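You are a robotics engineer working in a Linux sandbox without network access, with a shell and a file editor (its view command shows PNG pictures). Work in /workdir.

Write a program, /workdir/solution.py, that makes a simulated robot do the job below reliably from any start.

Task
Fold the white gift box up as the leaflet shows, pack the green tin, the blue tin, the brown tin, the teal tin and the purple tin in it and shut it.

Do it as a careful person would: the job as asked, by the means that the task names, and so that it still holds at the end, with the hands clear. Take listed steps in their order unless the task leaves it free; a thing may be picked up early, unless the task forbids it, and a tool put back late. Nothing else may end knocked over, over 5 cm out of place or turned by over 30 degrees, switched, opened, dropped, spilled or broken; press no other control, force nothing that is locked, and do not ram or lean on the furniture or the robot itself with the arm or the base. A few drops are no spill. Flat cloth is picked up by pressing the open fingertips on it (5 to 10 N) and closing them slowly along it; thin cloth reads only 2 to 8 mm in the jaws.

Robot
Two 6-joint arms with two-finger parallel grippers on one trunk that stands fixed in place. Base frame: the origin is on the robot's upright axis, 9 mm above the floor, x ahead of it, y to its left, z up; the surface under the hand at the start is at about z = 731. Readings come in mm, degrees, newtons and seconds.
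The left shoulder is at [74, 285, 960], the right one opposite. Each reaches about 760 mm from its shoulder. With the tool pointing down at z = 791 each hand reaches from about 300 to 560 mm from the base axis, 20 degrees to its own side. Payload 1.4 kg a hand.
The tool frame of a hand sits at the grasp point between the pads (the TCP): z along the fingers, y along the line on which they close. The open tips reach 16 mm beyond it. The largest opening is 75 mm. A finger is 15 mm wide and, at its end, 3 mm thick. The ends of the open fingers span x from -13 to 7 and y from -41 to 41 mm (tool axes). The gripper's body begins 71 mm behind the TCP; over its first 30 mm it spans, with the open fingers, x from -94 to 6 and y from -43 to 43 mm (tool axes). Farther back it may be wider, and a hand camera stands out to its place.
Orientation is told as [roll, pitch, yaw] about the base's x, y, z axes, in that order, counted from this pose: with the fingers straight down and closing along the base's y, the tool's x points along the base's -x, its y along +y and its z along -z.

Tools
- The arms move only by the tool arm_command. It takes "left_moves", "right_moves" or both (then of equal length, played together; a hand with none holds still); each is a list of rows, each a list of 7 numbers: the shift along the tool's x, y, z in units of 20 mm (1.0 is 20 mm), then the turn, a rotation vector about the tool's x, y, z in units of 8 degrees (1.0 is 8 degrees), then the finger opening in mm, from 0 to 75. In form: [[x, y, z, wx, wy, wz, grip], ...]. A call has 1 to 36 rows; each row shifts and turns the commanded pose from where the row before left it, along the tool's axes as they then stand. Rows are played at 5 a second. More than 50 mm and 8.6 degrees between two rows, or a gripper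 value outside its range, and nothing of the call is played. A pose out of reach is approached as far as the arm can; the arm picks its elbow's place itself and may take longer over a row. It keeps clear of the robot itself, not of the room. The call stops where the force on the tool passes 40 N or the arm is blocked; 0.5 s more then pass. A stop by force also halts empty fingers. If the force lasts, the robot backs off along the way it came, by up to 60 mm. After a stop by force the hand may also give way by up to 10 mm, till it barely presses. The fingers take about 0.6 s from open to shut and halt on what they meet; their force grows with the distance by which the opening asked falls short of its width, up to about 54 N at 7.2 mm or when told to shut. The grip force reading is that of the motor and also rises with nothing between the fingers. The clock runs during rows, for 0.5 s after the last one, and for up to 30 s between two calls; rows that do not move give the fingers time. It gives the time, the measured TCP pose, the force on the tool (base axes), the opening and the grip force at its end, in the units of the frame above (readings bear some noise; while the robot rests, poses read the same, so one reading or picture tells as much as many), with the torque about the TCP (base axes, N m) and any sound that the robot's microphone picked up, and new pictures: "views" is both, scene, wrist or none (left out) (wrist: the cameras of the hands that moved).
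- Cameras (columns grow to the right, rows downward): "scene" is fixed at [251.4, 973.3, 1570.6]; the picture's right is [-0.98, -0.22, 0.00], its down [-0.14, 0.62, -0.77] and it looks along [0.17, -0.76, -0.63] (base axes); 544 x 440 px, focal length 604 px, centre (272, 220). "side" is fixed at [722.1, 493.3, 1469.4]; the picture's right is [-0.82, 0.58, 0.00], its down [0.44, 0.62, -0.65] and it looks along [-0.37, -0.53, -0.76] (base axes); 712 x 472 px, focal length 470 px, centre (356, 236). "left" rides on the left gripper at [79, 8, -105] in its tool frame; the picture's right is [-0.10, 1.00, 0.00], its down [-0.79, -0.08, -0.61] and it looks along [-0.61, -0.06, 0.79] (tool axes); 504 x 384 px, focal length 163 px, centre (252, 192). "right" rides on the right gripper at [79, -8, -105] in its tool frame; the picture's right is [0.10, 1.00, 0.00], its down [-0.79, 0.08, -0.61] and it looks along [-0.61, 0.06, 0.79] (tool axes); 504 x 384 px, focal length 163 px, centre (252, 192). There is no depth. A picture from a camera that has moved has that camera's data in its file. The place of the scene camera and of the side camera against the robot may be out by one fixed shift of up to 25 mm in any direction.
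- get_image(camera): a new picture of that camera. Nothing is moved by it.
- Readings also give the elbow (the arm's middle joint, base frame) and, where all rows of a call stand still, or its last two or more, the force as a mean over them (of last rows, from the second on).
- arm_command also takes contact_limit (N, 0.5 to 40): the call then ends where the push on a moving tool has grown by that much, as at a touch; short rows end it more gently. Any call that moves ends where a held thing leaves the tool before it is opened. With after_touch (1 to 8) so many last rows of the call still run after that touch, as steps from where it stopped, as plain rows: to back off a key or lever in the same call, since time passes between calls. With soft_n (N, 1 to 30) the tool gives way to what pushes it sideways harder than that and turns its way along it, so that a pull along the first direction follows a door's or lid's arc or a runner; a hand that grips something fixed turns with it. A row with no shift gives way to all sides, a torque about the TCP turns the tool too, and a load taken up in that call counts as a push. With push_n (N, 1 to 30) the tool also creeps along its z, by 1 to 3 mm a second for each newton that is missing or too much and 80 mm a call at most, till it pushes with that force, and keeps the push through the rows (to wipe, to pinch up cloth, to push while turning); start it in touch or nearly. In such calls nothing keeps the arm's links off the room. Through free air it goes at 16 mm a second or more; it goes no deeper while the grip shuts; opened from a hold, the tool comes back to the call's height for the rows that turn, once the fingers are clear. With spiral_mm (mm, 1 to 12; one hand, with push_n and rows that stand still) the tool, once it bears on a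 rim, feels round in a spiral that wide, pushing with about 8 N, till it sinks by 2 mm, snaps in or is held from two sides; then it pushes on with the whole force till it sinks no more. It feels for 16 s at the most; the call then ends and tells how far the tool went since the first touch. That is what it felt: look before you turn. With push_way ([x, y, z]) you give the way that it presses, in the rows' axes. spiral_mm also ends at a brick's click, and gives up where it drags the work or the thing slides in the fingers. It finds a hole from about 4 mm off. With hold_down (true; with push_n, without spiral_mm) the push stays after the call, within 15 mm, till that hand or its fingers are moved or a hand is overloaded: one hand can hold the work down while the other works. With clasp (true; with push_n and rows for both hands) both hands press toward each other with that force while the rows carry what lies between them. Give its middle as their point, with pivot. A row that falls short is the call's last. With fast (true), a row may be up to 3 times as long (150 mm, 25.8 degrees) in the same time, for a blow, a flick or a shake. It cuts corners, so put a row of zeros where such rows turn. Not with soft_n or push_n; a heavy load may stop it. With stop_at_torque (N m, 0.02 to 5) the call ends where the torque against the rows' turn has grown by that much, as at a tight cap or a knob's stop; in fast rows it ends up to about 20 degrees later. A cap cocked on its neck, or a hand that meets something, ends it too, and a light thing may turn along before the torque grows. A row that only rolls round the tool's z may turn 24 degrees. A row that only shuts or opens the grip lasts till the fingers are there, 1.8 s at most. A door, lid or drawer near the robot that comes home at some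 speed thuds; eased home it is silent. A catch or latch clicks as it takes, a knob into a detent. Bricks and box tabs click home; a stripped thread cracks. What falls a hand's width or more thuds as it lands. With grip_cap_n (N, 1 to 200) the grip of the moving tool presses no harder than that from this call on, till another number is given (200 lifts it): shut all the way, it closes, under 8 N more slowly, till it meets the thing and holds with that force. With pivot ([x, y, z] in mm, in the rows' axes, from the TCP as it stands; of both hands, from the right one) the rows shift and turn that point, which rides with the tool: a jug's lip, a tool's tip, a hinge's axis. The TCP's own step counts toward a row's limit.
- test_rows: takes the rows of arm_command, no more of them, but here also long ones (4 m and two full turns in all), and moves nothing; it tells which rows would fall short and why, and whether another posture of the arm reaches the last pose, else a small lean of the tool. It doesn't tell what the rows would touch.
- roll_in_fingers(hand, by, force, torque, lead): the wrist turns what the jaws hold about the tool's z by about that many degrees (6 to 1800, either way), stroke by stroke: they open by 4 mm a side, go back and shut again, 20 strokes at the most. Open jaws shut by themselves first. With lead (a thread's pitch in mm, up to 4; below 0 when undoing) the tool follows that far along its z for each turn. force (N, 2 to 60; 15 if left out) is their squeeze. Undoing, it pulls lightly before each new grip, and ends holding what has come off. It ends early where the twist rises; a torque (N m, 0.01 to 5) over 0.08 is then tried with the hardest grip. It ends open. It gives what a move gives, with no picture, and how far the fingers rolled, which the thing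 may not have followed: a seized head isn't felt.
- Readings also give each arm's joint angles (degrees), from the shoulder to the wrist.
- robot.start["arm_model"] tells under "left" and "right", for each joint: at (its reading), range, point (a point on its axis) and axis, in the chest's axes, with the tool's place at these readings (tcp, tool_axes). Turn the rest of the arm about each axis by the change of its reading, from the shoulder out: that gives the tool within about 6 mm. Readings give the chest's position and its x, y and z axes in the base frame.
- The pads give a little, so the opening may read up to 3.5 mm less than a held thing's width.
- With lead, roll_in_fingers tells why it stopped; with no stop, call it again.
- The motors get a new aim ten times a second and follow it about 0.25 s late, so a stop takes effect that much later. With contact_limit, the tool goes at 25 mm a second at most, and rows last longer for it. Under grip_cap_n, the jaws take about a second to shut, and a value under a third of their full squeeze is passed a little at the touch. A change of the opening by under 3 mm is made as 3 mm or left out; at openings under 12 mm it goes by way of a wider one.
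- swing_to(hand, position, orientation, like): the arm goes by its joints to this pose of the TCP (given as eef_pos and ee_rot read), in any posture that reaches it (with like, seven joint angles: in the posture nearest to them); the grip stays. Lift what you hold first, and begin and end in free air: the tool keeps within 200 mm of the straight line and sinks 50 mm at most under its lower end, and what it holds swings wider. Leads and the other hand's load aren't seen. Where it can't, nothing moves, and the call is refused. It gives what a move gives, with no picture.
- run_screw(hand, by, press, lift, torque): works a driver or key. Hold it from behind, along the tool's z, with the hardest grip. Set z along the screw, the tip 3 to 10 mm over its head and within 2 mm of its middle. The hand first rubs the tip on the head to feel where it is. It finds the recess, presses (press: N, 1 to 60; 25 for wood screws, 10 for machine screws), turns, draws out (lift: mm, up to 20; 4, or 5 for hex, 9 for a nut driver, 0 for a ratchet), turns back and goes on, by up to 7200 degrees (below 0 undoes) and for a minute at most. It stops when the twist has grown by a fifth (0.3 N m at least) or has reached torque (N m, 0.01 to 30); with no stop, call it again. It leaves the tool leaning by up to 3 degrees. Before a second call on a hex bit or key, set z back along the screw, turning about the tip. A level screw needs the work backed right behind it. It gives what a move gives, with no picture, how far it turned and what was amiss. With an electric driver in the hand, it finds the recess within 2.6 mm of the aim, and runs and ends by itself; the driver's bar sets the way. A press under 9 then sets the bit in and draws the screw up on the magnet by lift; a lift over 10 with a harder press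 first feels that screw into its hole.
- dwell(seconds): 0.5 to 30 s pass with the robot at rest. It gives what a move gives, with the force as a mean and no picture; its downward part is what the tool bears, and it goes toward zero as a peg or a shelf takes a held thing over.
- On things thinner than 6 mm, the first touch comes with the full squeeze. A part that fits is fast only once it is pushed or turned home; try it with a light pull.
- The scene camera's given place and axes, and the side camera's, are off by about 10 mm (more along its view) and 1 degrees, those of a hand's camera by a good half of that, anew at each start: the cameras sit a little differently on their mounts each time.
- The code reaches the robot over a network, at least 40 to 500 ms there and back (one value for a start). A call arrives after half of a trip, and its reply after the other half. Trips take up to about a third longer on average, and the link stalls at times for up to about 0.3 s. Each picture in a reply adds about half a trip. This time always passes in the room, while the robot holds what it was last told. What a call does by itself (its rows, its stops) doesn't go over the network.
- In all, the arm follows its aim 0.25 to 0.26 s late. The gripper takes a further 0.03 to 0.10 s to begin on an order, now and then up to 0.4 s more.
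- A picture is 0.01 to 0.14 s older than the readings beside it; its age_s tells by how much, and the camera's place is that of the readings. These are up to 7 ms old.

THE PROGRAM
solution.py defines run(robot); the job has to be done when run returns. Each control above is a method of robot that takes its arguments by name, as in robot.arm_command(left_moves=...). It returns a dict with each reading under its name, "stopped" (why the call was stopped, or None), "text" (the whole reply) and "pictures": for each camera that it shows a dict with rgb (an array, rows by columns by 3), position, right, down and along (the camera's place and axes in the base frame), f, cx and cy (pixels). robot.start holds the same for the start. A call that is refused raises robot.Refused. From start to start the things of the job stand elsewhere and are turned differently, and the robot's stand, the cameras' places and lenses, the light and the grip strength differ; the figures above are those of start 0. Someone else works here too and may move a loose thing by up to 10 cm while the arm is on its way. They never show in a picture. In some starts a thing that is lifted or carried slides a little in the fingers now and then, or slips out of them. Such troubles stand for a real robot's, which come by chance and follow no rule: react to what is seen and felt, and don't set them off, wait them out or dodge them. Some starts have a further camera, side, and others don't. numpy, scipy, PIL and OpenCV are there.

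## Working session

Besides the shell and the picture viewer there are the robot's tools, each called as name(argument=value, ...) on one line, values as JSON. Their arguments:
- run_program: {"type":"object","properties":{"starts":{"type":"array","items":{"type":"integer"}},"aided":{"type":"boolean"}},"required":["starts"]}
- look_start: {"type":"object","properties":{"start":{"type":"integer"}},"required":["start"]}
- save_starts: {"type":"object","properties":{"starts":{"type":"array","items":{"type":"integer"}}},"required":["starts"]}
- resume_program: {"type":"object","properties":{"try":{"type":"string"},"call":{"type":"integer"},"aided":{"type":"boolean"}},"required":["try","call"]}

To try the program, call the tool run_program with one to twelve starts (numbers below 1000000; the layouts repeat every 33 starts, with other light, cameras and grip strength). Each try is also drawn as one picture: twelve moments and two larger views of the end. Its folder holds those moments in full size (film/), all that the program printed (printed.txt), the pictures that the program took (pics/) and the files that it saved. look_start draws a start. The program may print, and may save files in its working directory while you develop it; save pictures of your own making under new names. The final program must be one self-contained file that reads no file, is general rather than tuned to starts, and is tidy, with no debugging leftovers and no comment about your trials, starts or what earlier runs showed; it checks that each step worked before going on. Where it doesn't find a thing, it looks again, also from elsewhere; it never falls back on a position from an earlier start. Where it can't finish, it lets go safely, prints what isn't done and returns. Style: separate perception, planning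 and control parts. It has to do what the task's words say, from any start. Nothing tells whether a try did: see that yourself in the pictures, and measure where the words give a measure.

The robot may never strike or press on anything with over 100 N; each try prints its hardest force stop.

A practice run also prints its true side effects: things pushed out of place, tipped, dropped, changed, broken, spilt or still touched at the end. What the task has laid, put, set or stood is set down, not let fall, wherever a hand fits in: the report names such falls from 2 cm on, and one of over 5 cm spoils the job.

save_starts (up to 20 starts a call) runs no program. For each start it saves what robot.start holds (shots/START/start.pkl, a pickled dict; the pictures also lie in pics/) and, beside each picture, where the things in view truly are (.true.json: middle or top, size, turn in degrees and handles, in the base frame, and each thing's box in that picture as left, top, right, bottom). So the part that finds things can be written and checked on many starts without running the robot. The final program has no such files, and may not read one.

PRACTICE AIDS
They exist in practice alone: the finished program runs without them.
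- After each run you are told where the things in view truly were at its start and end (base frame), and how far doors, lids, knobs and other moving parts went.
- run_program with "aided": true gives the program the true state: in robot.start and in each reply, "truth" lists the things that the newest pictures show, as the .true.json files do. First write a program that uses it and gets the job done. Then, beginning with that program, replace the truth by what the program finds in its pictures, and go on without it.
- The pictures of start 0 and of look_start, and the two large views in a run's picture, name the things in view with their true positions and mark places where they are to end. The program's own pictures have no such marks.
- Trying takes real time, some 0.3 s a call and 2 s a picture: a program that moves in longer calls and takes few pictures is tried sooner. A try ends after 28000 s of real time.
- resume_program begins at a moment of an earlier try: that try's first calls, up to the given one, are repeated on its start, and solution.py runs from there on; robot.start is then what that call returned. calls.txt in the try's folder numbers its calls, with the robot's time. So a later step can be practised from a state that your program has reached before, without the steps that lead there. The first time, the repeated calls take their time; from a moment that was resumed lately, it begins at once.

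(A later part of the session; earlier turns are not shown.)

```bash
cd /workdir && cat src/e_strokes.py
```

```text
# Strokes. Each function gives the options for the working hand and, where the box has to be
# held, for the other one. Card keeps only two thirds of a bend, so folds are overbent and held.

SET_TIME, SIDE_PUSH, SIDE_PLACES, HEM_LEAN = 10, 6.5, (-60, -30, 0, 30, 60), 42
OPPOSITE = {"side+": "side-", "side-": "side+"}
TIN_TURNS = (0, -40, 40, -80, 80)


def press_marks(point, spot, gap, force, clear_of=({},)):
    """Come down on a point and bear on it while the creases take these angles."""
    down = Mark(point, spot, gap, stride=5)
    return ([down.but(point=down.point + 18 * EZ, stride=15), down]
            + ending([down.but(force=-load * EZ) for load in (3, 6)], "feel" if point[2] == CARD else None)
            + [down.but(force=-load * EZ) for load in np.linspace(6, force, 4)[1:]]
            + [down.but(force=-force * EZ, angles=angles) for angles in clear_of])


def holds(points, gap, force, touching, clear_of=({},), facings=range(-120, 141, 20), cost=lambda x, y: 0.0):
    """Ways to pin a flat panel to the bench with the fingertips."""
    poses = attitudes(facings, (0, 20, 34, 42), (0,) if gap else (-25, -12, 0, 12, 25),
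                      lambda _, pitch, roll: (np.hypot(pitch, 1.3 * roll) / 45) ** 4 + pitch / 300)
    return [Option(press_marks((x, y, CARD), (5 if gap else 2, 0, FINGER_END), gap, force, clear_of), poses, touching,
                   cost(x, y), y=y, away=(0, 0, 72)) for x, y in points]


def tray_holds(force, clear_of=({},), cost=lambda x, y: 0.0):
    return holds(product((-45, 0, 45), (-45, -20, 10, 35)), 0, force, ["floor"], clear_of, range(-90, 121, 30), cost)


def out_of_line(choice, helper):
    return (abs(choice.y - helper.y) / 80) ** 3


def pad_options(script, axis, **details):
    """Strokes for the pad of the outer finger, with the jaws lying across a crease."""
    options = []
    for way in (1, -1):
        poses = attitudes(azimuth(way * axis) + vec(0, -9, 9), (0, 15, 30, 42), [-6 * way],
                          lambda facing, pitch, _: (pitch / 80) ** 2 + abs(facing - azimuth(way * axis)) / 15)
        side = np.sign(poses[0][0][:, 1] @ np.cross(EZ, axis))
        options.append(Option(script(side), poses, script=partial(script, side), **details))
    return options


def landing(at):
    """Come down beside an edge and feel for the bench; `at` gives the mark for a height and a downward force."""
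    return ([at(12, 0).but(stride=15, then="settle"), at(5, 0), at(0, 0),
             at(0, 3), at(0, 6).but(then="feel"), at(0, 3)])


def edge_lift(pivot, axis, length, push, top, side, skew=0.0):
    """Press a pad against an edge that lies flat and raise it by friction, which leaves a crease
    bent a little: enough for a finger to get under its panel afterwards."""
    def at(radius, angle, inward=0.0, upward=0.0, above=0.0):
        out, up = turn(axis, angle) @ np.cross(EZ, axis), turn(axis, angle) @ EZ
        return Mark(pivot + radius * out + above * EZ, finger_spot(side, 70, 6), 70,
                    inward * (skew / 245 * EY - out) + upward * up)

    angles = np.r_[1, np.linspace(3, top, int(length * np.radians(top) / 12) + 4)]
    return (landing(lambda above, down: at(length + 14, 0, 0, -down, above))
            + [at(length + 6, 0, 1, -3), at(length, 0, push / 2, -3)]
            + [at(length, 0, push, -down) for down in (3, 3, 3, 2.5, 2, 1.5, 1, 0.5, 0, 0)]
            + ending([at(length, angle, push, 200 / length * min(1, angle / 12)) for angle in angles], 2 * SET_TIME)
            + [at(length, angle, 0.7 * push) for angle in angles[:1:-2]]
            + [at(length + 14, 3), at(length + 14, 3, above=60)])


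def side_mark(name, y, side, skew, angle, force=0.0, out=0.0, above=0.0, down=0.0):
    """The outer finger's pad against a side wall."""
    panel = PANELS[name]
    outward = np.cross(EZ, panel.axis)
    lap, gap = np.interp(angle, (30, 80), (9, 13)), np.interp(angle, (30, 90), (65, 25))
    edge = turn(panel.axis, angle) @ ((43.5 - lap * (angle >= 90)) * outward - 1.5 * EZ) - lap * (angle < 90) * EZ
    point = np.maximum(panel.hinge + y * EY + edge, (-1e3, -1e3, 0)) + out * outward + above * EZ
    way = turn(panel.axis, np.interp(angle, (75, 105, 145), (75, 125, 149))) @ EZ
    return Mark(point, finger_spot(side, gap, 6), gap, angles={name: angle},
                force=force * (way + skew / 200 * EY) - down * EZ)


def pinch_lift(name, y, *_):
    """Pinch a side wall that stands and lift the floor by it about the opposite crease."""
    panel = PANELS[name]

    def at(tilt, gap=CARD, above=0.0):
        foot = panel.hinge * (-1, 1, 1) + turn(panel.axis, tilt) @ (panel.hinge * (2, 0, 0))
        return Mark(foot + (0, y, 24 + above), (4, 0, FINGER_END), gap, min(1, tilt / 12) * turn(panel.axis, tilt) @ EZ,
                    shut=gap == CARD, angles={name: 84})

    tilts = np.linspace(0, 50, 9)
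    return ([at(0, 60).but(then="settle")] + [at(0, gap) for gap in (40, 25, 15, 8)] + ending([at(0)] * 3, "gripped")
            + ending([at(tilt) for tilt in tilts], SET_TIME) + [at(tilt) for tilt in tilts[::-1]]
            + [at(0, 70)] * 2 + [at(0, 70, 50)])


def loosen_side(name, angles):
    """Pin a side wall and tilt the rest of the blank up about its crease."""
    panel, opposite = PANELS[name], OPPOSITE[name]
    options = [option for y in SIDE_PLACES for option in pad_options(
        partial(pinch_lift, opposite, y) if angles[opposite] > 40 else
        partial(edge_lift, vec(panel.hinge[0], y, 0), -panel.axis, 226.5, 8.5, 32), -panel.axis, y=y)]
    return options, holds([(np.sign(panel.hinge[0]) * 110, y) for y in SIDE_PLACES], 20, 20, PANELS,
                          facings=(-120, -90, -60, -30, 30, 60, 90, 120), cost=lambda x, y: (y / 150) ** 2), out_of_line


def raise_side(name, angles):
    """Sweep a side wall in over the floor as far as it goes.
    One that has been bent before yields more easily at first."""
    first, goal = angles[name], 145

    def push(angle):
        share = np.interp(first, (20, 50), (1, 0.3)) + (angle - first) / (0.5 * first + 13)
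        return SIDE_PUSH * min(1, share) + 1.5 * (angle > 125)

    def script(y, side, skew=0.0):
        at = partial(side_mark, name, y, side, skew)
        down = 1.5 * (at(first).point[2] < 2)
        return (landing(partial(at, first, 0, 14))[:6 if down else 3]
                + [at(first, push(first) * share, down=down) for share in (0.15, 0.5, 1)]
                + ending([at(angle, push(angle)) for angle in np.linspace(first, goal, 13)[1:]], 2 * SET_TIME)
                + [at(*row) for row in np.linspace((goal, SIDE_PUSH), (110, 0), 6)]
                + [at(100, above=above) for above in (10, 25, 50)])

    options = [option for y in SIDE_PLACES for option in pad_options(partial(script, y), PANELS[name].axis, y=y)]
    low = angles[OPPOSITE[name]] < 30
    points = product(-np.sign(PANELS[name].hinge[0]) * (vec(78) if low else vec(62, 48)), SIDE_PLACES)
    return options, holds(points, 20, 20, ["floor"] + [OPPOSITE[name]] * int(low), [{name: 90}],
                          (-120, -90, -60, -40, 40, 60, 90, 120)), out_of_line


def fold_ear(name, angles, goal=135):
    """Push an ear round with the shut fingertips."""
    panel, first = PANELS[name], max(angles[name], 0)
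    across, along = np.sign(panel.hinge[:2])

    def at(angle, force=0.0, out=0.0, above=0.0):
        frame = panel_frames({**angles, name: angle})[name]
        point, face = apply(frame, panel.hinge + 39 * np.cross(EZ, panel.axis) - 1.5 * EZ), frame[:3, 2]
        point[2] = np.interp(angle, (20, 70), (10, 20)) + above
        return Mark(point - out * face, TIPS, 0, force * face, angles={name: angle}, against=face)

    marks = ([at(first, out=12).but(stride=15)] + ending([at(angle, 1) for angle in np.linspace(first, goal, 12)], 8)
             + [at(angle) for angle in np.linspace(goal, 65, 6)] + [at(65, above=55)])
    turns, costs = attitudes(along * np.arange(15, 136, 15), (15, 0, -15, -30),
                             cost=lambda facing, pitch, _: (pitch / 50) ** 2 + ((abs(facing) - 90) / 100) ** 2)
    poses = np.concatenate([turn(EY, across * lean) @ turns for lean in (0, 15)]), np.r_[costs + 0.3, costs]
    if angles["front"] > 10:
        return [Option(marks, poses)], tray_holds(16)
    return [Option(marks, poses)], holds(product((-40, 0), (-160, -115, 0, 115, 160)), 60, 16,
                                         ["floor", "front", "rim", "inner", "back", "lid"],
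                                         cost=lambda x, y: abs(y + 115 * along) / 600 + abs(x) / 400)


def wall_grips(angles):
    """Ways to pinch a side wall, best the one that leans more, stand it upright and bear on the floor.
    The wall's end then stops the front wall."""
    def script(name, y):
        panel, first = PANELS[name], angles[name]

        def at(angle, gap=CARD, down=0.0, above=0.0):
            swing = turn(panel.axis, angle - 90)
            return Mark(panel.hinge + swing @ (0, y, CARD / 2 + above), (4, 0, FINGER_END), gap, -down * EZ,
                        swing=swing, shut=gap == CARD, angles={name: angle}, stride=20)

        return ([at(first, 45, 0, 14).but(then="settle"), at(first, 28, 0, 9), at(first, 15, 0, 4), at(first, 8)]
                + ending([at(first, 8, 3), at(first, 8, 3), at(first, CARD, 3), at(first, CARD, 3)], "gripped")
                + [at(89, CARD, down) for down in (3, 8, 13, 18)])

    poses = attitudes((-90, 90), (0, 15, 30, 42))
    return [Option(script(name, y), poses, ["floor", name],
                   np.clip((angles[name] - angles[opposite] - 2) / 4, 0, 1.2), hover=85,
                   bends={name: 89}, x=PANELS[name].hinge[0])
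            for name, opposite in OPPOSITE.items() for y in (0, 25, 45, 60)]


def hem_options(script, angles):
    """Strokes with the jaws lying across the front wall, each on the side that the other hand grips."""
    options = [Option(script(x, side),
                      attitudes([facing], (0, 10, 20, 32), cost=lambda _, pitch, __: (pitch / 60) ** 2),
                      hover=90, x=x) for x in (-50, -20, 20, 50) for facing, side in ((0, -1), (180, 1))]
    return options, wall_grips(angles), lambda choice, helper: (abs(choice.x - helper.x) / 85) ** 10


def raise_front(angles):
    """While the other hand tilts the box, get the outer finger under the front wall and sweep it up against the ears.
    Then push again near the free edge, which starts the crease of the wall's top."""
    def script(x, side):
        def at(front, force=0.0, out=0.0, tilted=0.0, support=1.0, lap=27, rim=0):
            bent = dict(front=front, rim=max(rim, angles["rim"]), inner=angles["inner"] + 9 * bool(rim))
            pad = turn(EX, -max(sum(bent.values()), 90 - HEM_LEAN))
            tilt = about((-np.sign(x) * HALF_WIDTH, 0, 0), -x * EY, tilted * np.degrees(25 / (HALF_WIDTH + abs(x))))
            return Mark(apply(panel_frames(bent)["inner"], (x, -187, 0)) + lap * pad[:, 1] - out * EY,
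                        finger_spot(side, OPEN, 4), OPEN, force * pad[:, 2], swing=turn(EX, HEM_LEAN),
                        angles=bent, carry=tilt, support=support, stride=12)

        first, second = angles["front"], max(angles["front"], 16)
        tilted = (second - first) / 16
        marks = [at(second, 0, 36, 0, 0).but(then="settle"), at(first, 0, 34, tilted, 0).but(then=1)]
        marks += [at(first + share * (second - first), 2.5 * share * tilted, 0, tilted * (1 - share), 0)
                  for share in np.linspace(0, 1, 5)]
        marks += [at(second, 2.5 * tilted, support=support) for support in (0.2, 0.5, 1)]
        marks += [at(front, 3) for front in np.linspace(second, 90, 8)[1:]]
        marks += [at(70, 1.5), at(50), at(50, out=10), at(50, out=10, lap=9).but(then="settle")]
        marks += [at(front, force, lap=9) for front, force in np.linspace((52, 0), (90, 2.5), 5)]
        marks += ending([at(90, 5.5, lap=9, rim=rim) for rim in np.linspace(12, 58, 6)], SET_TIME)
        return marks + [at(front, force, out, lap=9, rim=rim) for front, force, out, rim in
                        ((85, 2.5, 0, 45), (68, 1, 0, 35), (52, 0, 0, 25), (52, 0, 20, 25))]

    return hem_options(script, angles)


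def bend_rim(angles):
    """Pinch the inner wall, lean it in and lay the front wall down under it. That bends the wall's top
    well past square, without which it would spring the tabs out of their slots."""
    first, rest = vec(angles["front"], angles["rim"], angles["inner"]), vec(33, 70, 2)

    def at(front, rim, inner, inward=0.0, down=0.0, gap=CARD, out=0.0):
        now = dict(front=front, rim=rim, inner=inner)
        return Mark(apply(panel_frames(now)["inner"], (0, -168, CARD / 2)),
                    (4, 0, FINGER_END + out), gap, (0, inward, -down),
                    swing=turn(EX, 90 - front - rim - inner), torque=-0.012 * down * EX,
                    angles=now, shut=gap == CARD, stride=12)

    leaning, laid, raised = vec(65, max(first[1] + 18, 50), 8, 0, 5), vec(0, 120, 10, 1, 9), vec(55, 72, 2, 2, -2)
    marks = ([at(*first, gap=50, out=35), at(*first, gap=50).but(then="settle")]
             + [at(*first, gap=gap) for gap in (30, 15, 8)]
             + ending([at(*first)] * 2, "gripped") + [at(*row) for row in np.linspace([*first, 0, 0], leaning, 6)]
             + ending([at(*row) for row in np.linspace(leaning, laid, 10)], SET_TIME)
             + [at(*row) for row in np.linspace(laid, raised, 8)]
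             + [at(*rest), at(*rest, gap=30), at(*rest, gap=30, out=55)])
    return ([Option(marks, attitudes((0, 180), (0, 10, 20, 32), cost=lambda _, pitch, __: (pitch / 60) ** 2))],
            holds([(0, y) for y in (45, 60, 115, 160)], 40, 16, ["floor", "back", "lid"]))


def roll_front(angles):
    """Stand the front wall against a side wall's end with the outer fingertip, and roll the inner wall over the ears
    with the other one. Then clasp the two walls with the inner fingertip leading, which brings the tabs
    over their slots."""
    def script(x, side):
        def at(gap, lean, push, down=0.0, height=33, front=90, out=0.0):
            top = apply(panel_frames(dict(front=front))["front"], PANELS["rim"].hinge + x * EX)
            pad = turn(EX, -max(front, 90 - HEM_LEAN))
            bent = dict(front=front) if lean > 30 else dict(front=90, rim=90, inner=90)
            return Mark(top + (WALL - height) * pad[:, 1] - out * EY, finger_spot(side, gap, 4), gap,
                        push * pad[:, 2] - down * EZ, swing=turn(EX, lean), angles=bent, stride=8)

        first = min(angles["front"], 70)
        rolling = [at(OPEN, HEM_LEAN, 0, front=first, out=35).but(stride=20, then="settle")]
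        rolling += [at(OPEN, HEM_LEAN, 5.5 * share, front=first + share * (90 - first))
                    for share in np.linspace(0, 1, 7)]
        rolling += ending([at(OPEN, HEM_LEAN, 7)] * 2, 1)
        rolling += [at(54, HEM_LEAN, 7), at(54, 40, 6, 3, 29), at(54, 40, 4, 6, 21), at(54, 40, 2, 8, 12).but(then=1)]
        rolling += [at(gap, lean, 2, 9, 11).but(stride=4) for gap, lean in ((49, 33), (43, 26), (35, 19))]
        rolling += [at(27, 12, 1, 7, 11).but(stride=4, then="arrived"), at(24, 4, 0, 3, 11)]
        straddling = [at(50, -10, 0, 0, 55, out=12).but(then="settle"), at(50, -10, 0, 0, 11, out=20)]
        marks = rolling if angles["front"] < 82 else straddling
        marks += [at(gap, -10, 0, 1, 11, out=6).but(stride=4) for gap in (22, 18, 14, 9, 9)]
        marks += ending([at(9, -10, 0, down, 10, out=6) for down in np.linspace(3, 15, 5)], SET_TIME)
        marks += [at(9, -10, 0, down, 10, out=6) for down in (10, 5)]
        return marks + [at(24, -6, 0, 3, 11, out=7).but(stride=4), at(60, 0, 0, 0, 11, out=25),
                        at(60, 0, 0, 0, 100, out=25).but(stride=20)]

    return hem_options(script, angles)


def press_rim(_):
    """Press the top of the front wall down, with the fingertips lying across it, till the tabs click into the floor."""
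    turns, costs = attitudes((-120, -105, -90, -75, -60, 60, 75, 90, 105, 120), [0],
                             cost=lambda facing, *_: cos(facing) ** 2)
    poses = np.concatenate([turn(EY, -lean) @ turns for lean in (0, 12, 24)]), np.r_[costs, costs + 0.3, costs + 0.9]

    def script(x):
        def at(height, force=0.0):
            return Mark((x, -91.5, height), TIPS, 0, force * vec(0, 0.04, -1), stride=4 if height < 50 else 20)

        return ([at(62).but(then="settle")] + ending([at(47, force) for force in (0, 2, 4, 6, 8, 10)], "borne")
                + ending([at(47, force) for force in np.arange(12, 30.1, 1.5)], 3)
                + [at(47, force) for force in (24, 18, 12, 6, 0)] + [at(100)])

    return [Option(script(x), poses, hover=90) for x in (-50, 0, 50)],


def loosen_lid(_):
    script = partial(edge_lift, vec(0, HALF_DEPTH, 0), EX, 261.5, 3.5, 38)
    return pad_options(script, EX), tray_holds(25, cost=lambda x, y: ((y - 40) / 120) ** 2 + (x / 120) ** 2)


def raise_back(angles):
    """Scoop the flap up, pinch it and pull the back wall upright by the lid."""
    b0, l0 = angles["back"], angles["lid"]

    def script(x, side):
        def at(back, lid, gap, pull=0.0, lean=45.0, lap=28, aside=0):
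            edge = apply(panel_frames(dict(back=back, lid=lid))["lid"], (x, 358, 0))
            chord = unit(edge - (x, HALF_DEPTH, 0))
            return Mark(edge, finger_spot(side, gap - 2 * aside, 2, FINGER_END - lap), gap,
                        pull * chord + (not aside) * np.cross(EX, chord), swing=turn(EX, -lean),
                        angles=dict(back=back, lid=lid), shut=gap == CARD, stride=15)

        b1, l1 = max(13, b0), max(32, l0)
        lean = 90 - b1 - l1
        marks = [at(b0, l0, 60, 0, lean, -35, 22), at(b0, l0, 60, 0, lean, aside=8)]
        marks += [at(*row, 0, lean) for row in (*np.linspace((b0, l0, 60), (b1, l1, 40), 4),
                                                *np.linspace((b1, l1, 30), (b1, l1, 4), 4))]
        marks += ending([at(b1, l1, CARD, 0, lean)] * 2, "gripped")
        pulled = [(b1 + 1, 31, 2), (b1 + 3, 30, 3)] + [(back, 28, 4) for back in np.linspace(b1 + 7, 92, 14)]
        marks += ending([at(back, lid, CARD, pull, 90 - lid - back * 8 / 9) for back, lid, pull in pulled], SET_TIME)
        marks += [at(back, lid, CARD, 0, 90 - back - lid) for back, lid in np.linspace((85, 28), (45, 21), 7)]
        return marks + [at(45, 21, 30, 0, 24, lap, 13) for lap in (28, -25)]

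    options = [Option(script(x, side), attitudes([facing], (0, 15, 25, 32, 40)), cost=abs(x) / 100)
               for x in (-35, 0, 35) for facing, side in ((0, 1), (180, -1))]
    return options, tray_holds(28, [dict(back=90, lid=33)], lambda x, y: ((y - 40) / 80) ** 2)


def twist_marks(name, angles, point, first, goal, rise, torque, way_in, ignoring=None):
    """Pinch a panel of the lid and turn it about its crease, while the lid comes up by `rise` degrees."""
    def at(angle, risen=0.0, gap=CARD, out=0.0, lag=0.0, twisting=0.0):
        bent = {"back": angles["back"] + 0.4 * risen, "lid": angles["lid"] + 0.6 * risen, name: angle - lag}
        axes = panel_frames({**bent, name: angle})[name][:3, :3]
        return Mark(apply(panel_frames(bent)[name], point), (0, 0, FINGER_END + out), gap, swing=axes, shut=gap == CARD,
                    angles={**bent, **(ignoring or {})}, torque=twisting * axes @ PANELS[name].axis, stride=12)

    ahead, rest = first - angles[name], 0.6 * goal
    return ([at(first, gap=60, out=way_in, lag=ahead), at(first, gap=60, lag=ahead).but(then="settle")]
            + [at(first, gap=CARD + 45 * share, lag=ahead * share) for share in np.linspace(1, 0.1, 6)]
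            + ending([at(first)] * 2, "gripped")
            + ending([at(*row, twisting=torque) for row in np.linspace((first, 0), (goal, rise), 20)], SET_TIME)
            + [at(*row) for row in np.linspace((goal, rise), (rest, 0), 8)]
            + [at(rest, gap=24), at(rest, gap=24, out=way_in + 5)])


def pinch_attitudes(ways_in, inward, cost):
    """Hands that come along these ways in a panel's plane with their cameras toward `inward`."""
    turns = [np.column_stack([x, np.cross(z, x), z]) for z in ways_in for x in (np.cross(EZ, z), np.cross(z, EZ))
             if x @ inward > -0.6]
    return np.array(turns), np.array([cost(axes[:, 2]) for axes in turns])


def fold_wing(name, angles, goal=158):
    outward = np.cross(EZ, PANELS[name].axis)
    poses = pinch_attitudes([-cos(slant) * EY - sin(slant) * outward for slant in range(10, 41, 5)], -outward,
                            lambda z: (z @ outward + 0.47) ** 2 * 5)
    point = (WING_HINGE + 22) * outward + vec(0, LID_HINGE + 150, CARD / 2)
    return [Option(twist_marks(name, angles, point, angles[name] + ahead, goal, rise, 0.2, 75, {"flap": -40}), poses,
                   cost=ahead / 100 + 0.2 * (rise == 0))
            for ahead in (0, 25, 50) for rise in (0, 15, 30)], tray_holds(15)


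def fold_flap(angles, goal=135):
    options = []
    for end, ahead, rise in product((-1, 0, 1), (0, 20, 40, 55), (-5, -18)):
        slants = range(10, 61, 10) if end else range(50, 131, 10)
        poses = pinch_attitudes([-cos(slant) * (end or 1) * EX - sin(slant) * EY for slant in slants], -EY, lambda z: 0)
        point = vec(48 * end, FLAP_HINGE + (18 if end else 12), CARD / 2)
        options.append(Option(twist_marks("flap", angles, point, angles["flap"] + ahead, goal, rise, 0.1, 45), poses,
                              cost=ahead / 100 + 0.6 * abs(end)))
    return options, tray_holds(15)


def push_lid(angles):
    """Push the lid over from behind, ending with one finger on the back wall and one on the lid.
    A lid that has been bent far is pushed at its crease, or its wings would run into the ears."""
    def at(back, lid, along, force, gap=0, out=0):
        frame = panel_frames(dict(back=back, lid=lid))["lid"]
        return Mark(apply(frame, (0, LID_HINGE + along, -out)),
                    (-1, -gap / 2 - 1, FINGER_END), gap, force * frame[:3, 2],
                    swing=turn(EX, np.interp(back + lid, (45, 90), (-25, 0))),
                    angles=dict(back=back, lid=lid), stride=12)

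    slack = np.clip(angles["lid"] - 18, 0, 30)
    rows = [(42, 20 + slack, 150, 0.3), (60, 26 + slack, 150, 0.5), (72, 30 + slack, 100, 1, 30),
            (82, 32 + slack, 60, 1.5, 50), (90, 42 + slack / 2, 42, 2, 50)]
    if angles["lid"] > 39:
        rows = [(back, angles["lid"], 10, force) for back, force in ((60, 1.5), (72, 2.5), (82, 3.5), (90, 4))]
    rows = [row for row in rows if row[0] + row[1] > angles["back"] + angles["lid"]] + [(90, 55 + slack / 5, 40, 3, 50)]
    first = at(angles["back"], angles["lid"], rows[0][2], 0, *rows[0][4:], out=22)
    poses = attitudes((-12, 0, 12), (0, 15, 30), [-50], lambda facing, pitch, _: abs(facing) / 30 + (pitch / 80) ** 2)
    return [Option([first] + [at(*row) for row in rows], poses, away=(0, 45, 25), bends=at(*rows[-1]).angles)]


def tuck_flap():
    """Bring the lid down with one finger while the other one pushes the flap in behind the front wall,
    then press the lid's front edge home."""
    def at(lid, gap, lean, inward=0.0, down=1.2, then=None):
        bent = dict(back=90, lid=lid)
        frame = panel_frames(bent)["lid"]
        return Mark(apply(frame, (0, FLAP_HINGE - np.interp(lid, (35, 45), (20, 27)), 0)), finger_spot(1, gap, -1), gap,
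                    frame[:3, :3] @ (0, -inward, down), swing=turn(EX, lean), angles=bent, stride=10,
                    support=lid < 70, then=then)

    marks = [at(35, OPEN, 0, 0, 0, "settle"), at(45, OPEN, 0, 0, 0), at(55, OPEN, 5), at(62, OPEN, 12, then="arrived"),
             at(72, 60, 22, then="arrived")]
    marks += ending([at(72, gap, 22, inward) for gap, inward in np.linspace((46, 0), (27, 3.6), 7)], 1)
    marks += [at(76, 27, 26, 3.6), at(81.5, 27, 31, 3.6, 2, "sunk"), at(83, 36, 15, 0, 2), at(84, 60, 0, 0, 2),
              at(86, 60, -4, 0, 2, "alone")]
    marks += ending([at(91, 60, -4, 0, force) for force in (2, 4, 6, 8, 10, 12)], SET_TIME)
    marks += [at(90, 60, -4, 0, force) for force in (8, 4, 0)] + [at(lid, OPEN, -4, 0, 0) for lid in (80, 65, 50, 35)]
    return [Option(marks, attitudes([0], (0, 15, 30), cost=lambda _, pitch, __: (pitch / 40) ** 2), hover=235)]


def shut_lid(angles):
    return tuck_flap(), push_lid(angles)


def slide_marks(point, gap, force, slide):
    marks = press_marks(point, (4, 0, FINGER_END), gap, force)
    drag = 0.28 * force * unit(apply(slide, point) - point)

    def at(share, load, above=0):
        return marks[-1].but(force=load, stride=12, carry=blend(np.eye(4), slide, share), point=point + above * EZ)

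    return (marks + [at(share, drag - force * EZ) for share in np.linspace(0, 1, 14)]
            + [at(1, -force * share * EZ) for share in (1, 0.5, 0)] + [at(1, 0 * EZ, 60)])


def slide_blank(slide, places, gap, force):
    """Bear on the flat blank at one of these places along it, and slide it."""
    poses = attitudes(range(-60, 91, 15), (0, 20, 35, 46), cost=lambda _, pitch, __: (pitch / 50) ** 2)
    flat = ["floor", "front", "rim", "inner", "back", "lid"]
    return [Option(slide_marks(vec(x, y, CARD), gap, force, slide), poses, flat, abs(x) / 150)
            for x, y in product((-45, 0, 45), places)]


def carry_tray(slide):
    """Take the tray by a wall and move it."""
    def script(x, y, thickness):
        def at(height, gap, share=0.0, shut=False):
            return Mark((x, y, height), (0, 0, FINGER_END), gap, shut=shut,
                        carry=blend(np.eye(4), slide, share), stride=20)

        return ([at(18, 40).but(then="settle"), at(18, thickness)] + ending([at(18, thickness, 0, True)] * 2, "gripped")
                + [at(21, thickness, share, True) for share in np.linspace(0, 1, 12)]
                + [at(18, thickness, 1, True)] * 2 + [at(18, 40, 1), at(95, 40, 1)])

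    walls = [(x, -93, 10, (0, 180), 0.3) for x in (-30, 0, 30)]
    walls += [(side * HALF_WIDTH, y, CARD, (90, -90), 0) for side in (1, -1) for y in (-40, 0)]
    return [Option(script(x, y, thickness), attitudes(facings, (0, 15, 30, 42)), cost=cost, hover=90)
            for x, y, thickness, facings, cost in walls]


def carry_marks(start, goal, turned, over_wall, width, level):
    """Grip a tin of this width at some level, carry it low from one place of its foot to another and let it go."""
    def at(share, height, spare, stride=30):
        return Mark(start + share * (goal - start) + (level + height) * EZ, (-2, 0, 8), width + spare,
                    swing=turn(EZ, share * turned), stride=stride)

    def height(share):
        near = np.abs(start + share * (goal - start))[:2].max() < HALF_DEPTH + 110
        return WALL + 28 if near and over_wall else TIN_HEIGHT + 18

    return ([at(0, 28, 25).but(then="settle"), at(0, 0, 25, 12), at(0, 0, 4, 12)]
            + ending([at(0, 0, -6)] * 3, "gripped")
            + ending([at(share, height(share), -6) for share in np.linspace(0, 1, 13)] + [at(1, 32, -6)], "settle")
            + ending([at(1, 8, -6, 12), at(1, -1, -6, 4)], "gripped") + [at(1, 0, 10)] * 2)


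def carry_tin(start, goal, over_wall, level=16):
    """Move a tin that stands."""
    def script(turned, start):
        marks = carry_marks(start, goal, turned, over_wall, 2 * TIN_RADIUS, level)
        return marks + [marks[-1].but(point=marks[-1].point + 75 * EZ, stride=20)]

    poses = attitudes(range(-120, 121, 15), (-15, 0, 15, 30, 42))
    return [Option(script(turned, start), poses, ["floor"], abs(turned) / 200, hover=90, goal=goal, level=level,
                   script=partial(script, turned)) for turned in TIN_TURNS]


def right_tin(label, start, goal, over_wall, level=36):
    """Take a tin that lies on its edge by its ends, and set it down leaning so far that it settles label up."""
    def script(turned, start):
        back = turn(EZ, turned) @ label
        edge = goal + TIN_RADIUS * back
        marks = carry_marks(start, edge + TIN_HEIGHT / 2 * back, turned, over_wall, TIN_HEIGHT, level)
        marks += [marks[-1].but(point=marks[-1].point + out * EZ, gap=TIN_HEIGHT + 20, stride=8) for out in (0, 70)]
        lean = about(edge, np.cross(back, EZ), 45)
        return marks[:-7] + [mark.but(point=apply(lean, mark.point - above * EZ) + above * EZ,
                                      swing=lean[:3, :3] @ mark.swing)
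                             for mark, above in zip(marks[-7:], (32, 8, 0, 0, 0, 0, 20))]

    poses = attitudes(azimuth(label) + vec(90, -90), (-15, 0, 15, 30, 42))
    return [Option(script(turned, start), poses, ["floor"], abs(turned) / 200, hover=100, goal=goal, level=level,
                   script=partial(script, turned)) for turned in TIN_TURNS]


def drag_tin(start, shift, cost):
    """Reach over a tin with the shut fingers and draw it along by its far rim."""
    def script(lean, beyond, start):
        def at(along, height, stride=10):
            return Mark(start + (along - TIN_RADIUS) * unit(shift) + height * EZ, (-3, 0, FINGER_END), 0, stride=stride)

        end = np.linalg.norm(shift) - 6 - lean / 5
        return [at(-beyond, 42).but(then="settle"), at(-beyond, 20, 5), at(4 - beyond, 12, 3), at(end, 12),
                at(end - 8, 16), at(end - 8, 75, 20)]

    return [Option(script(lean, beyond, start),
                   attitudes([azimuth(shift) + 90 * side], (0, -12, 12), [side * lean],
                             lambda _, pitch, __: abs(pitch) / 30),
                   ["floor"], cost + (lean / 62) ** 4 + (15 - beyond) / 6,
                   goal=start + shift, script=partial(script, lean, beyond))
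            for lean, beyond, side in product((0, 20, 40, 50, 56, 62), (15, 9, 3, -5), (1, -1))
            if beyond > 5 or lean > 50]
```

```bash
cd /workdir && cat src/e_tsteps.py src/f_ctl.py
```

```text
# The order of the folds, and where the box and the tins have to be for them.

class Step:
    """One fold: its strokes, the angles that it should leave and those that it must reach, the lists of angles to try
    when reading them, a place (x, y, yaw) of the box that suits the arms, the steps that prepare for it,
    whether the lid needs room above it, how often it is made while no click has been heard,
    other strokes to take turns with, and by how many degrees more it is worth a second try."""

    def __init__(self, label, strokes, leaves, least, scans, suits, *needs,
                 lifts_lid=False, silent_turns=0, otherwise=None, margin=0):
        self.label, self.strokes, self.leaves, self.least = label, strokes, leaves, dict(zip(leaves, least))
        self.scans, self.suits, self.needs, self.lifts_lid = scans, suits, needs, lifts_lid
        self.silent_turns, self.otherwise, self.margin = silent_turns, otherwise or strokes, margin

    def done(self, angles, clicks, margin):
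        return (all(angles[name] >= angle + margin for name, angle in self.least.items())
                and (clicks >= 2 or self.silent_turns <= 0))


def scan(name, first, last, step=2):
    return [{name: angle} for angle in np.arange(first, last, step)]


def lid_scan(backs, lids):
    return [dict(back=back, lid=slope - back) for back in backs for slope in range(0, 185, 2)
            if lids[0] <= slope - back <= lids[1]]


OPEN_LID = lid_scan(range(0, 71, 7), (0, 60))


def folding_steps():
    tray, lid, wings, last = (400, 70, 8), (400, 130, 5), (400, 20, 42), (400, 30, 0)
    ears = ("front ear+", "front ear-", "back ear+", "back ear-")
    hem = dict(front=90, inner=98, rim=82)
    locked = {**hem, **dict.fromkeys((*OPPOSITE, *ears[:2]), 90)}
    fronts = [[hem] + [dict(front=front, rim=min(bend, 70), inner=max(bend - 70, 0))
                       for front, bend in product(range(0, 81, 5), range(0, 141, 10))]]
    fronts += [scan(name, 56, 92) for name in OPPOSITE]
    steps = []

    def add(*details, **more):
        steps.append(Step(*details, **more))
        return steps[-1]

    def add_side(name, least, loosening):
        return add(f"raising {name}", partial(raise_side, name), {name: 80}, [least],
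                   [scan(name, 0, 100)], tray, loosening)

    first = add("loosening side+", partial(loosen_side, "side+"), {"side+": 12, "side-": 1}, [6],
                [scan("side+", 0, 40), scan("side-", 0, 60)], tray, lifts_lid=True)
    raising = add_side("side+", 70, first)
    second = add("loosening side-", partial(loosen_side, "side-"), {"side-": 12, "side+": 74}, [6],
                 [scan("side-", 0, 40), scan("side+", 0, 90)], tray, raising, lifts_lid=True)
    add_side("side+", 78, first)
    add_side("side-", 77, second)
    folding = [add(f"folding {name}", partial(fold_ear, name), {name: 82}, [65],
                   [scan(name, -12, 120, 3)], tray, margin=12) for name in ears]
    raising = add("raising the front wall", raise_front, dict(front=55, rim=32, inner=2), [18, 15], fronts, tray)
    bending = add("bending the wall's top in", bend_rim, dict(rim=70, front=30, inner=2), [56], fronts, tray, raising)
    rolling = add("rolling the front wall over", roll_front, locked, [82, 82], fronts, tray, bending)
    add("pressing the tabs home", press_rim, locked, [82, 82], fronts, tray, rolling,
        silent_turns=3, otherwise=roll_front)
    loosening = add("loosening the lid", loosen_lid, {"lid": 10}, [-10],
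                    [scan("lid", 0, 30, 1), *(step.scans[0] for step in folding[2:])], lid, lifts_lid=True, margin=14)
    raising = add("raising the back wall", raise_back, {"back": 42, "lid": 20}, [22],
                  [OPEN_LID], lid, loosening, *folding[2:], lifts_lid=True, margin=7)
    for name in ("wing+", "wing-"):
        add(f"folding {name}", partial(fold_wing, name), {name: 93, "back": 40, "lid": 16}, [87],
            [OPEN_LID, scan(name, -12, 130, 3)], wings, raising, margin=4)
    add("folding the flap", fold_flap, {"flap": 80, "back": 38, "lid": 14}, [60],
        [OPEN_LID, scan("flap", -12, 125, 3)], last, margin=6)
    add("shutting the lid", shut_lid, {"back": 88, "lid": 92}, [82, 85], [lid_scan(range(10, 91, 8), (6, 94))], last)
    return steps


def plan_step(planner, step):
    """The strokes of the working hand and of the helping one, if any, and their cost."""
    if step.lifts_lid and apply(planner.box, LID_OUTLINE)[:, 0].min() < CHEST[1, 0] + 5:
        raise OutOfReach("the lid lies under the robot's chest")
    options, *helping = step.strokes(planner.angles)
    return planner.best_pair(options, *helping) if helping else planner.best_alone(options)


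def step_cost(planner, step):
    with suppress(OutOfReach):
        return plan_step(planner, step)[2]
    return 14.0


def box_body(edges, angles):
    """Points all over the box, in its own axes."""
    frames = panel_frames(angles)
    rims = [apply(frame, edges.points[edges.panel == index][::4]) for index, frame in enumerate(frames.values())]
    return np.vstack(rims + [apply(frames[name], PANELS[name].outline.mean(0) + square_grid(50, 50))
                             for name in ("floor", "lid")])


def placed(places, points):
    """Points of the box at each of several places (x, y, z, yaw)."""
    ahead, left = heading(places[:, 3:]), heading(places[:, 3:] + 90)
    return places[:, None, :3] + points[:, :1] * ahead + points[:, 1:2] * left + points[:, 2:] * EZ


def vacant_places(bench, here, body, steps):
    """Places where the box would stand on the bench, clear of all but the tins, and how badly each suits the arms."""
    places = here + np.array(list(product(range(-180, 181, 10), range(-300, 301, 20), [0], range(-72, 73, 4))))
    unsuited = (((places[:, [0, 1, 3]] - steps[0].suits) / (60, 110, 17)) ** 2).sum(1)
    fit = (unsuited < 9) & (bench.inset(placed(places, square_grid(85, 85))).min(1) > 0)
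    if any(step.lifts_lid for step in steps):
        ahead = placed(places, LID_OUTLINE)[..., 0].min(1) - CHEST[1, 0]
        fit, unsuited = fit & (ahead > 12), unsuited + np.interp(ahead, (12, 32), (1.5, 0))
    for points in np.array_split(body, 10):
        fit[fit] = bench.room(placed(places[fit], points)).min(1) > 0
    fit[np.abs(places - here).sum(1).argmin()] = True
    return places[fit], unsuited[fit]


def better_place(scene, steps):
    """A place of the box where these steps can be made, above all the first. Gives its pose,
    the tins that are in the way, and the points that they have to keep clear of."""
    estimator, bench, colours = scene.estimator, scene.bench, list(scene.loose)
    here, angles = estimator.part("place"), estimator.angles()
    body = box_body(estimator.edges, angles)
    places, unsuited = vacant_places(bench, here, body, steps)
    fingers = vec(0, -205 if angles["front"] < 45 else -135, 0) + np.outer((-45, 0, 45), EX)

    def gaps(at, points):
        points = placed(at, points)
        room = np.minimum(bench.room(points), block_distance(points, *CHEST) - 10).min(1)
        return np.column_stack([room] + [np.linalg.norm(points - scene.loose[colour], axis=-1).min(1) - TIN_RADIUS
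                                         for colour in colours])

    shares = np.linspace(0, 1, 7)
    on_the_way = np.min([gaps(here + share * (places - here), body) for share in shares[1:]], 0)
    blocked = on_the_way < np.minimum(10, gaps(here[None], body) - 3)
    blocked[:, 1:] |= gaps(places, fingers)[:, 1:] < 10
    effort = 0.8 * blocked[:, 1:].sum(1) + np.linalg.norm((places - here) / (300, 300, 1, 120), axis=1)
    order, best = np.where(blocked[:, 0], np.inf, unsuited + 1.5 * effort), (np.inf, None)
    for tried in range(40):
        index = order.argmin()
        if np.isinf(order[index]) or best[0] < 0.8 + 0.2 * tried:
            break
        box, bent, total = pose(turn(EZ, places[index, 3]), places[index, :3]), angles, effort[index]
        moved = list(compress(colours, blocked[index, 1:]))
        for step, weight in zip(steps, [3] + [2 if len(steps) <= 4 else 0.5] * len(steps)):
            if total < best[0]:
                total += weight * max(0, step_cost(Planner(scene, moved, box, bent), step) - EASY)
                bent = {**bent, **step.leaves}
        if total < best[0]:
            with suppress(OutOfReach):
                total += max(0, box_move(Planner(scene, moved), box)[2] - EASY)
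                best = min(best, (total, index))
        order += 2 * np.exp(-(((places - places[index]) / (30, 50, 1, 11)) ** 2).sum(1))
        order[index] = np.inf
    if best[1] is None:
        raise OutOfReach("there is no better place for the box")
    goal = places[best[1]]
    swept = np.vstack([*placed(here + np.outer(shares, goal - here), body), *placed(goal[None], fingers)])
    return pose(turn(EZ, goal[3]), goal[:3]), list(compress(colours, blocked[best[1], 1:])), swept


def box_move(planner, goal):
    """The strokes that bring the box to a pose, and their cost. The flat blank follows two hands better than one."""
    slide = inverse(planner.box) @ goal
    if planner.angles["front"] >= 82:
        return planner.best_alone(carry_tray(slide))
    with suppress(OutOfReach):
        strokes = planner.best_pair(*(slide_blank(slide, places, 50, 6)
                                      for places in ((-165, -118, -50), (180, 240, 295))))
        if strokes[2] < FAIR + 1:
            return strokes
    choice = planner.best(slide_blank(slide, (-50, 0, 60), 70, 10))
    return choice, None, choice.cost + FAIR


def tin_parking(scene, colour, swept, near):
    """A stroke that sets a tin down on a free spot near a point, clear of the swept points."""
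    bench, planner = scene.bench, Planner(scene, [colour])
    spots = apply(bench.frame, square_grid(20, 600))
    spots = spots[(bench.inset(spots) > 40) & (bench.room(spots) > 42) & (spots[:, 0] > 220)]
    spots = spots[np.argsort(np.linalg.norm(spots - near, axis=1))]
    to_box = inverse(planner.box)
    for points, room in ((swept * (1, 1, 0), 60), (np.reshape(scene.tins(), (-1, 3)) * (1, 1, 0), 72)):
        spots = spots[np.linalg.norm(spots[:, None] * (1, 1, 0) - points, axis=-1).min(1) > room]
    carry = partial(right_tin, to_box[:3, :3] @ unit(scene.on_edge[colour])) if colour in scene.on_edge else carry_tin
    while len(spots):
        choices = planner.rank(carry(*apply(to_box, [scene.loose[colour], spots[0]]), planner.angles["side+"] > 45),
                               keep=1)
        if choices and choices[0].cost < FAIR:
            return choices[0]
        spots = spots[np.linalg.norm(spots - spots[0], axis=1) > 50]
    raise OutOfReach(f"there is nowhere to put the {colour} tin")


def free_spots(packed):
    """The spots of the floor that are left, each shifted as little as the tins beside it call for."""
    spots = []
    for spot in TIN_SPOTS:
        near = spot + square_grid(2, 8)
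        for taken in packed.values():
            near = near[np.linalg.norm(near - taken, axis=1) > 2 * TIN_RADIUS + 7]
        if len(near):
            spots.append(near[np.linalg.norm(near - spot, axis=1).argmin()])
    return spots


def tin_drag(scene, colour):
    """A stroke that draws a tin toward the robot over bare bench or, within the box, onto a free spot."""
    planner, start, options = Planner(scene, [colour]), scene.loose[colour], []
    inside = apply(inverse(planner.box), start)
    if np.abs(inside).max() < HALF_WIDTH:
        shifts = [(spot - inside) * (1, 1, 0) for spot in free_spots(scene.packed)]
        return planner.best([option for shift in shifts
                             for option in drag_tin(inside, shift, np.linalg.norm(shift) / 30)])
    hindrances = np.vstack([planner.tins, np.c_[apply(planner.box, square_grid(48, 96)), np.full(25, 15)]])
    for direction, length in product(range(110, 251, 10), (45, 90)):
        shift = length * heading(direction)
        way = start + np.outer(np.linspace(0, 1, 9), shift)
        room = np.minimum(scene.bench.room(way), sphere_gaps(way[:, None], vec(0), hindrances))
        if room.min() > min(TIN_RADIUS + 8, room[0] - 3) and scene.bench.inset(way[-1]) > 40:
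            gain = np.subtract(*[min(np.linalg.norm((end - arm.base)[:2]) for arm in planner.arms.values())
                                 for end in way[[0, -1]]])
            options += drag_tin(inside, shift @ planner.box[:3, :3],
                                (90 - gain) / 40 + np.exp((TIN_RADIUS - room[-1]) / 25))
    return planner.best(options)


def tin_packing(scene, colour):
    """A stroke that sets a tin on a free spot of the floor, or first on its bottom in front of the box
    or, where none does, one that brings it within reach."""
    planner = Planner(scene, [colour])
    if colour in scene.on_edge:
        with suppress(OutOfReach):
            body = apply(planner.box, box_body(scene.estimator.edges, planner.angles))
            return tin_parking(scene, colour, body, apply(planner.box, (0, -200, 0)))
        return tin_drag(scene, colour)
    start = apply(inverse(planner.box), scene.loose[colour])
    choices = planner.rank([option for spot in free_spots(scene.packed) for option in carry_tin(start, spot, True)],
                           keep=1)
    choices = [choice for choice in choices if choice.cost < FAIR]
    if not choices:
        return tin_drag(scene, colour)
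    return min(choices, key=lambda choice: choice.cost + (choice.goal[0] + choice.goal[1] / 2) / 150)


def tin_lookout(scene, colour):
    """Where a hand's camera has a close view of a tin."""
    planner = Planner(scene)
    over = Mark(apply(inverse(planner.box), scene.loose[colour] + 100 * EZ), TIPS, OPEN)
    return planner.best([Option([over], attitudes(range(-120, 121, 15), (0, 15, 30, 42)), (), script=None)])


def lookouts(planner, target, spots):
    """Options that put the fingertips on one of these spots (base axes, the first preferred)
    with a point in clear view of the hand's camera."""
    options, to_box = [], inverse(planner.box)
    for spot in spots:
        sight = target - spot
        facing, pitch = azimuth(sight), np.clip(azimuth((120 - sight[2], np.hypot(*sight[:2]) + 80)) - 25, 0, 30)
        poses = attitudes(facing * vec(1, 0.7, 0.3), pitch * vec(1, 0.5, 0),
                          cost=lambda f, p, _: abs(f - facing) / 80 + (pitch - p) / 40)
        options.append(Option([Mark(apply(to_box, spot), TIPS, OPEN, swing=to_box[:3, :3])], poses, (),
                              np.linalg.norm(spot - spots[0]) / 150))
    return options


def resting_place(planner, hand, eyes, others):
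    """Where a hand waits: aside, with the box in view, and hiding little of it from the fixed cameras."""
    side = 1 if hand == "left" else -1
    spots = [vec(x, side * y + 20, planner.box[2, 3] + height) for height in (240, 330)
             for x, y in [*product((330, 270, 390), (390, 460, 310)), (200, 560), (130, 580)]]
    corners = np.vstack([apply(planner.box @ frame, PANELS[name].outline)
                         for name, frame in panel_frames(planner.angles).items()])

    def cost(choice):
        centres, radii = planner.arms[hand].hull(choice.tools[-1], OPEN)
        return choice.cost + 12 * np.mean([behind_spheres(unit(corners - eye), centres - eye, radii) for eye in eyes])

    choices = planner.rank(lookouts(planner, apply(planner.box, (0, 15 + 75 * side, 0)), spots), [hand], others, keep=2)
    if not choices:
        raise Trouble(f"the {hand} hand has nowhere to wait")
    return min(choices, key=cost)


EASY, FAIR = 2.2, 3.2

# ---------------------------------------------------------------------------
# Control
# ---------------------------------------------------------------------------

class Rig:
    """Turns aims into rows, making up for the arms' errors, friction and softness."""

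    def __init__(self, robot):
        self.robot, self.reply, self.stop, self.clicks = robot, robot.start, None, 0
        self.arms = {name: ArmModel(name, robot.start) for name in HANDS}
        self.estimator = Estimator(self.arms)
        self.commanded = {name: tool_reading(self.reply, name) for name in HANDS}
        self.lag = {name: np.zeros(6) for name in HANDS}
        self.trim = {name: np.zeros(6) for name in HANDS}
        self.aim = {name: Aim(self.tool(name), self.gap(name)) for name in HANDS}
        self.wanted = {name: self.joints(name) for name in HANDS}

    def load(self, name):
        """Torques (N m) that bear on the joints, from how far they trail their commands."""
        read, commanded = self.arms[name].solve(np.array([tool_reading(self.reply, name), self.commanded[name]]))[0]
        return ArmModel.STIFFNESS * (read - commanded)

    def joints(self, name):
        return self.arms[name].solve(tool_reading(self.reply, name))[0] + ArmModel.FLEX * self.load(name)

    def tool(self, name):
        return self.estimator.tool(name, self.joints(name))

    def gap(self, name):
        return self.reply[name + "_finger_gap"]

    def force(self, name):
        """The force on the fingertips that best explains the load on the joints."""
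        arm, weights = self.arms[name], 1 / (ArmModel.FRICTION * ArmModel.STIFFNESS)
        rates = arm.levers(self.joints(name))[0]
        return np.linalg.lstsq(rates * weights[:, None], self.load(name) * weights, rcond=None)[0]

    def view(self, camera):
        pictures = self.reply.get("pictures") or {}
        if camera not in pictures:
            pictures = self._listen(self.robot.get_image(camera=camera))["pictures"]
        return View(camera, pictures[camera], {name: self.joints(name) for name in HANDS},
                    {name: self.gap(name) for name in HANDS})

    def _command_for(self, name, aim):
        arm, joints = self.arms[name], self.estimator.readings_for(name, aim.tool)
        travel = joints - self.wanted[name]
        self.wanted[name] = joints
        self.lag[name] = np.clip(self.lag[name] + travel / 0.3, -1, 1)
        self.trim[name] *= np.exp(-np.abs(travel).max() / 10)
        return arm.chain(joints + arm.FRICTION * self.lag[name] + self.trim[name]
                         + arm.give(joints, aim.force, aim.torque))[0]

    def _send(self, orders):
        """Play orders, each a commanded pose and an opening for each moving hand. Gives those that a stop left over."""
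        moves, poses, before = {}, dict(self.commanded), {name: self.joints(name) for name in orders[0]}
        for order in orders:
            for name, (there, gap) in order.items():
                here, poses[name] = poses[name], there
                row = [*apply(inverse(here), there[:3, 3]) / 20, *rotation_between(here, there) / 8, gap]
                moves.setdefault(name + "_moves", []).append([float(value) for value in row])
        verdict = self._listen(self.robot.test_rows(**moves))["text"]
        if "would fall short" in verdict:
            raise self._broken_off(verdict)
        self.commanded = poses
        self._take(self.robot.arm_command(**moves))
        for name, joints in before.items():
            self.estimator.arm_moved(name, np.abs(self.joints(name) - joints).max())
        if not self.stop:
            return []
        idle = {name: (poses[name], self.aim[name].opening()) for name in HANDS}
        row = re.search(r"row (\d+)", self.stop)
        return [{**idle, **order} for order in orders[min(int(row[1]) if row else 36, len(orders)) - 1:]]

    def _listen(self, reply):
        self.clicks += reply["text"].count("click")
        return reply

    def _take(self, reply):
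        """After any stop, the next rows of both hands count from where they are."""
        self.reply = self._listen(reply)
        self.stop = reply["stopped"] or "".join(re.findall(".*out of reach.*", reply["text"]))
        if self.stop:
            self.commanded = {name: tool_reading(reply, name) for name in HANDS}

    def _broken_off(self, reason):
        """Take the hands' present state as their aims."""
        self.aim = {name: Aim(self.tool(name), self.gap(name), self.force(name), shut=self.gap(name) < CARD)
                    for name in HANDS}
        self.trim = {name: np.zeros(6) for name in HANDS}
        return Trouble(reason)

    @staticmethod
    def _eased(poses, order, millimetres):
        """Orders that lead from these poses to an order in small enough steps."""
        count = max(steps_between(poses[name], goal, millimetres, 8.4) for name, (goal, _) in order.items())
        return [{name: (blend(poses[name], goal, k / count), gap) for name, (goal, gap) in order.items()}
                for k in range(1, count + 1)]

    def play(self, paths, holding=False):
        """Lead each hand through its aims. Card that slides between the fingers is reported
        as a lost load, which only counts when `holding`."""
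        orders, poses = [], dict(self.commanded)
        for leg in range(max(map(len, paths.values()))):
            ends = {name: path[min(leg, len(path) - 1)] for name, path in paths.items()}
            count = max(max(steps_between(self.aim[name].tool, end.tool, end.stride, 7.5),
                            int(np.ceil(abs(end.gap - self.aim[name].gap) / end.stride))) for name, end in ends.items())
            for k in range(1, count + 1):
                aims = {name: self.aim[name].toward(end, k / count) for name, end in ends.items()}
                order = {name: (self._command_for(name, aim), aim.opening()) for name, aim in aims.items()}
                orders += self._eased(poses, order, 48)
                poses.update({name: goal for name, (goal, _) in order.items()})
            self.aim.update(ends)
        stops = 0
        while orders:
            rest, orders = self._send(orders[:36]), orders[36:]
            if rest:
                stops += 1
                if holding or stops > 6 or "held thing" not in self.stop:
                    raise self._broken_off(self.stop)
                orders = (self._eased(self.commanded, rest[0], 20)
                          + [{**rest[0], **order} for order in rest[1:] + orders])

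    def wait(self, seconds):
        self._take(self.robot.dwell(seconds=seconds))
        if self.stop:
            raise self._broken_off(self.stop)

    def miss(self, name):
        return apply(self.aim[name].tool, (0, 0, FINGER_END)) - apply(self.tool(name), (0, 0, FINGER_END))

    def settle(self, name, tolerance=1.5, tries=3):
        """Take out what friction has left between a free hand and its aim."""
        for _ in range(tries):
            if np.linalg.norm(self.miss(name)) < tolerance:
                return
            self.trim[name] += 0.7 * np.clip(self.wanted[name] - self.joints(name), -2, 2)
            self.play({name: [self.aim[name]]})
```

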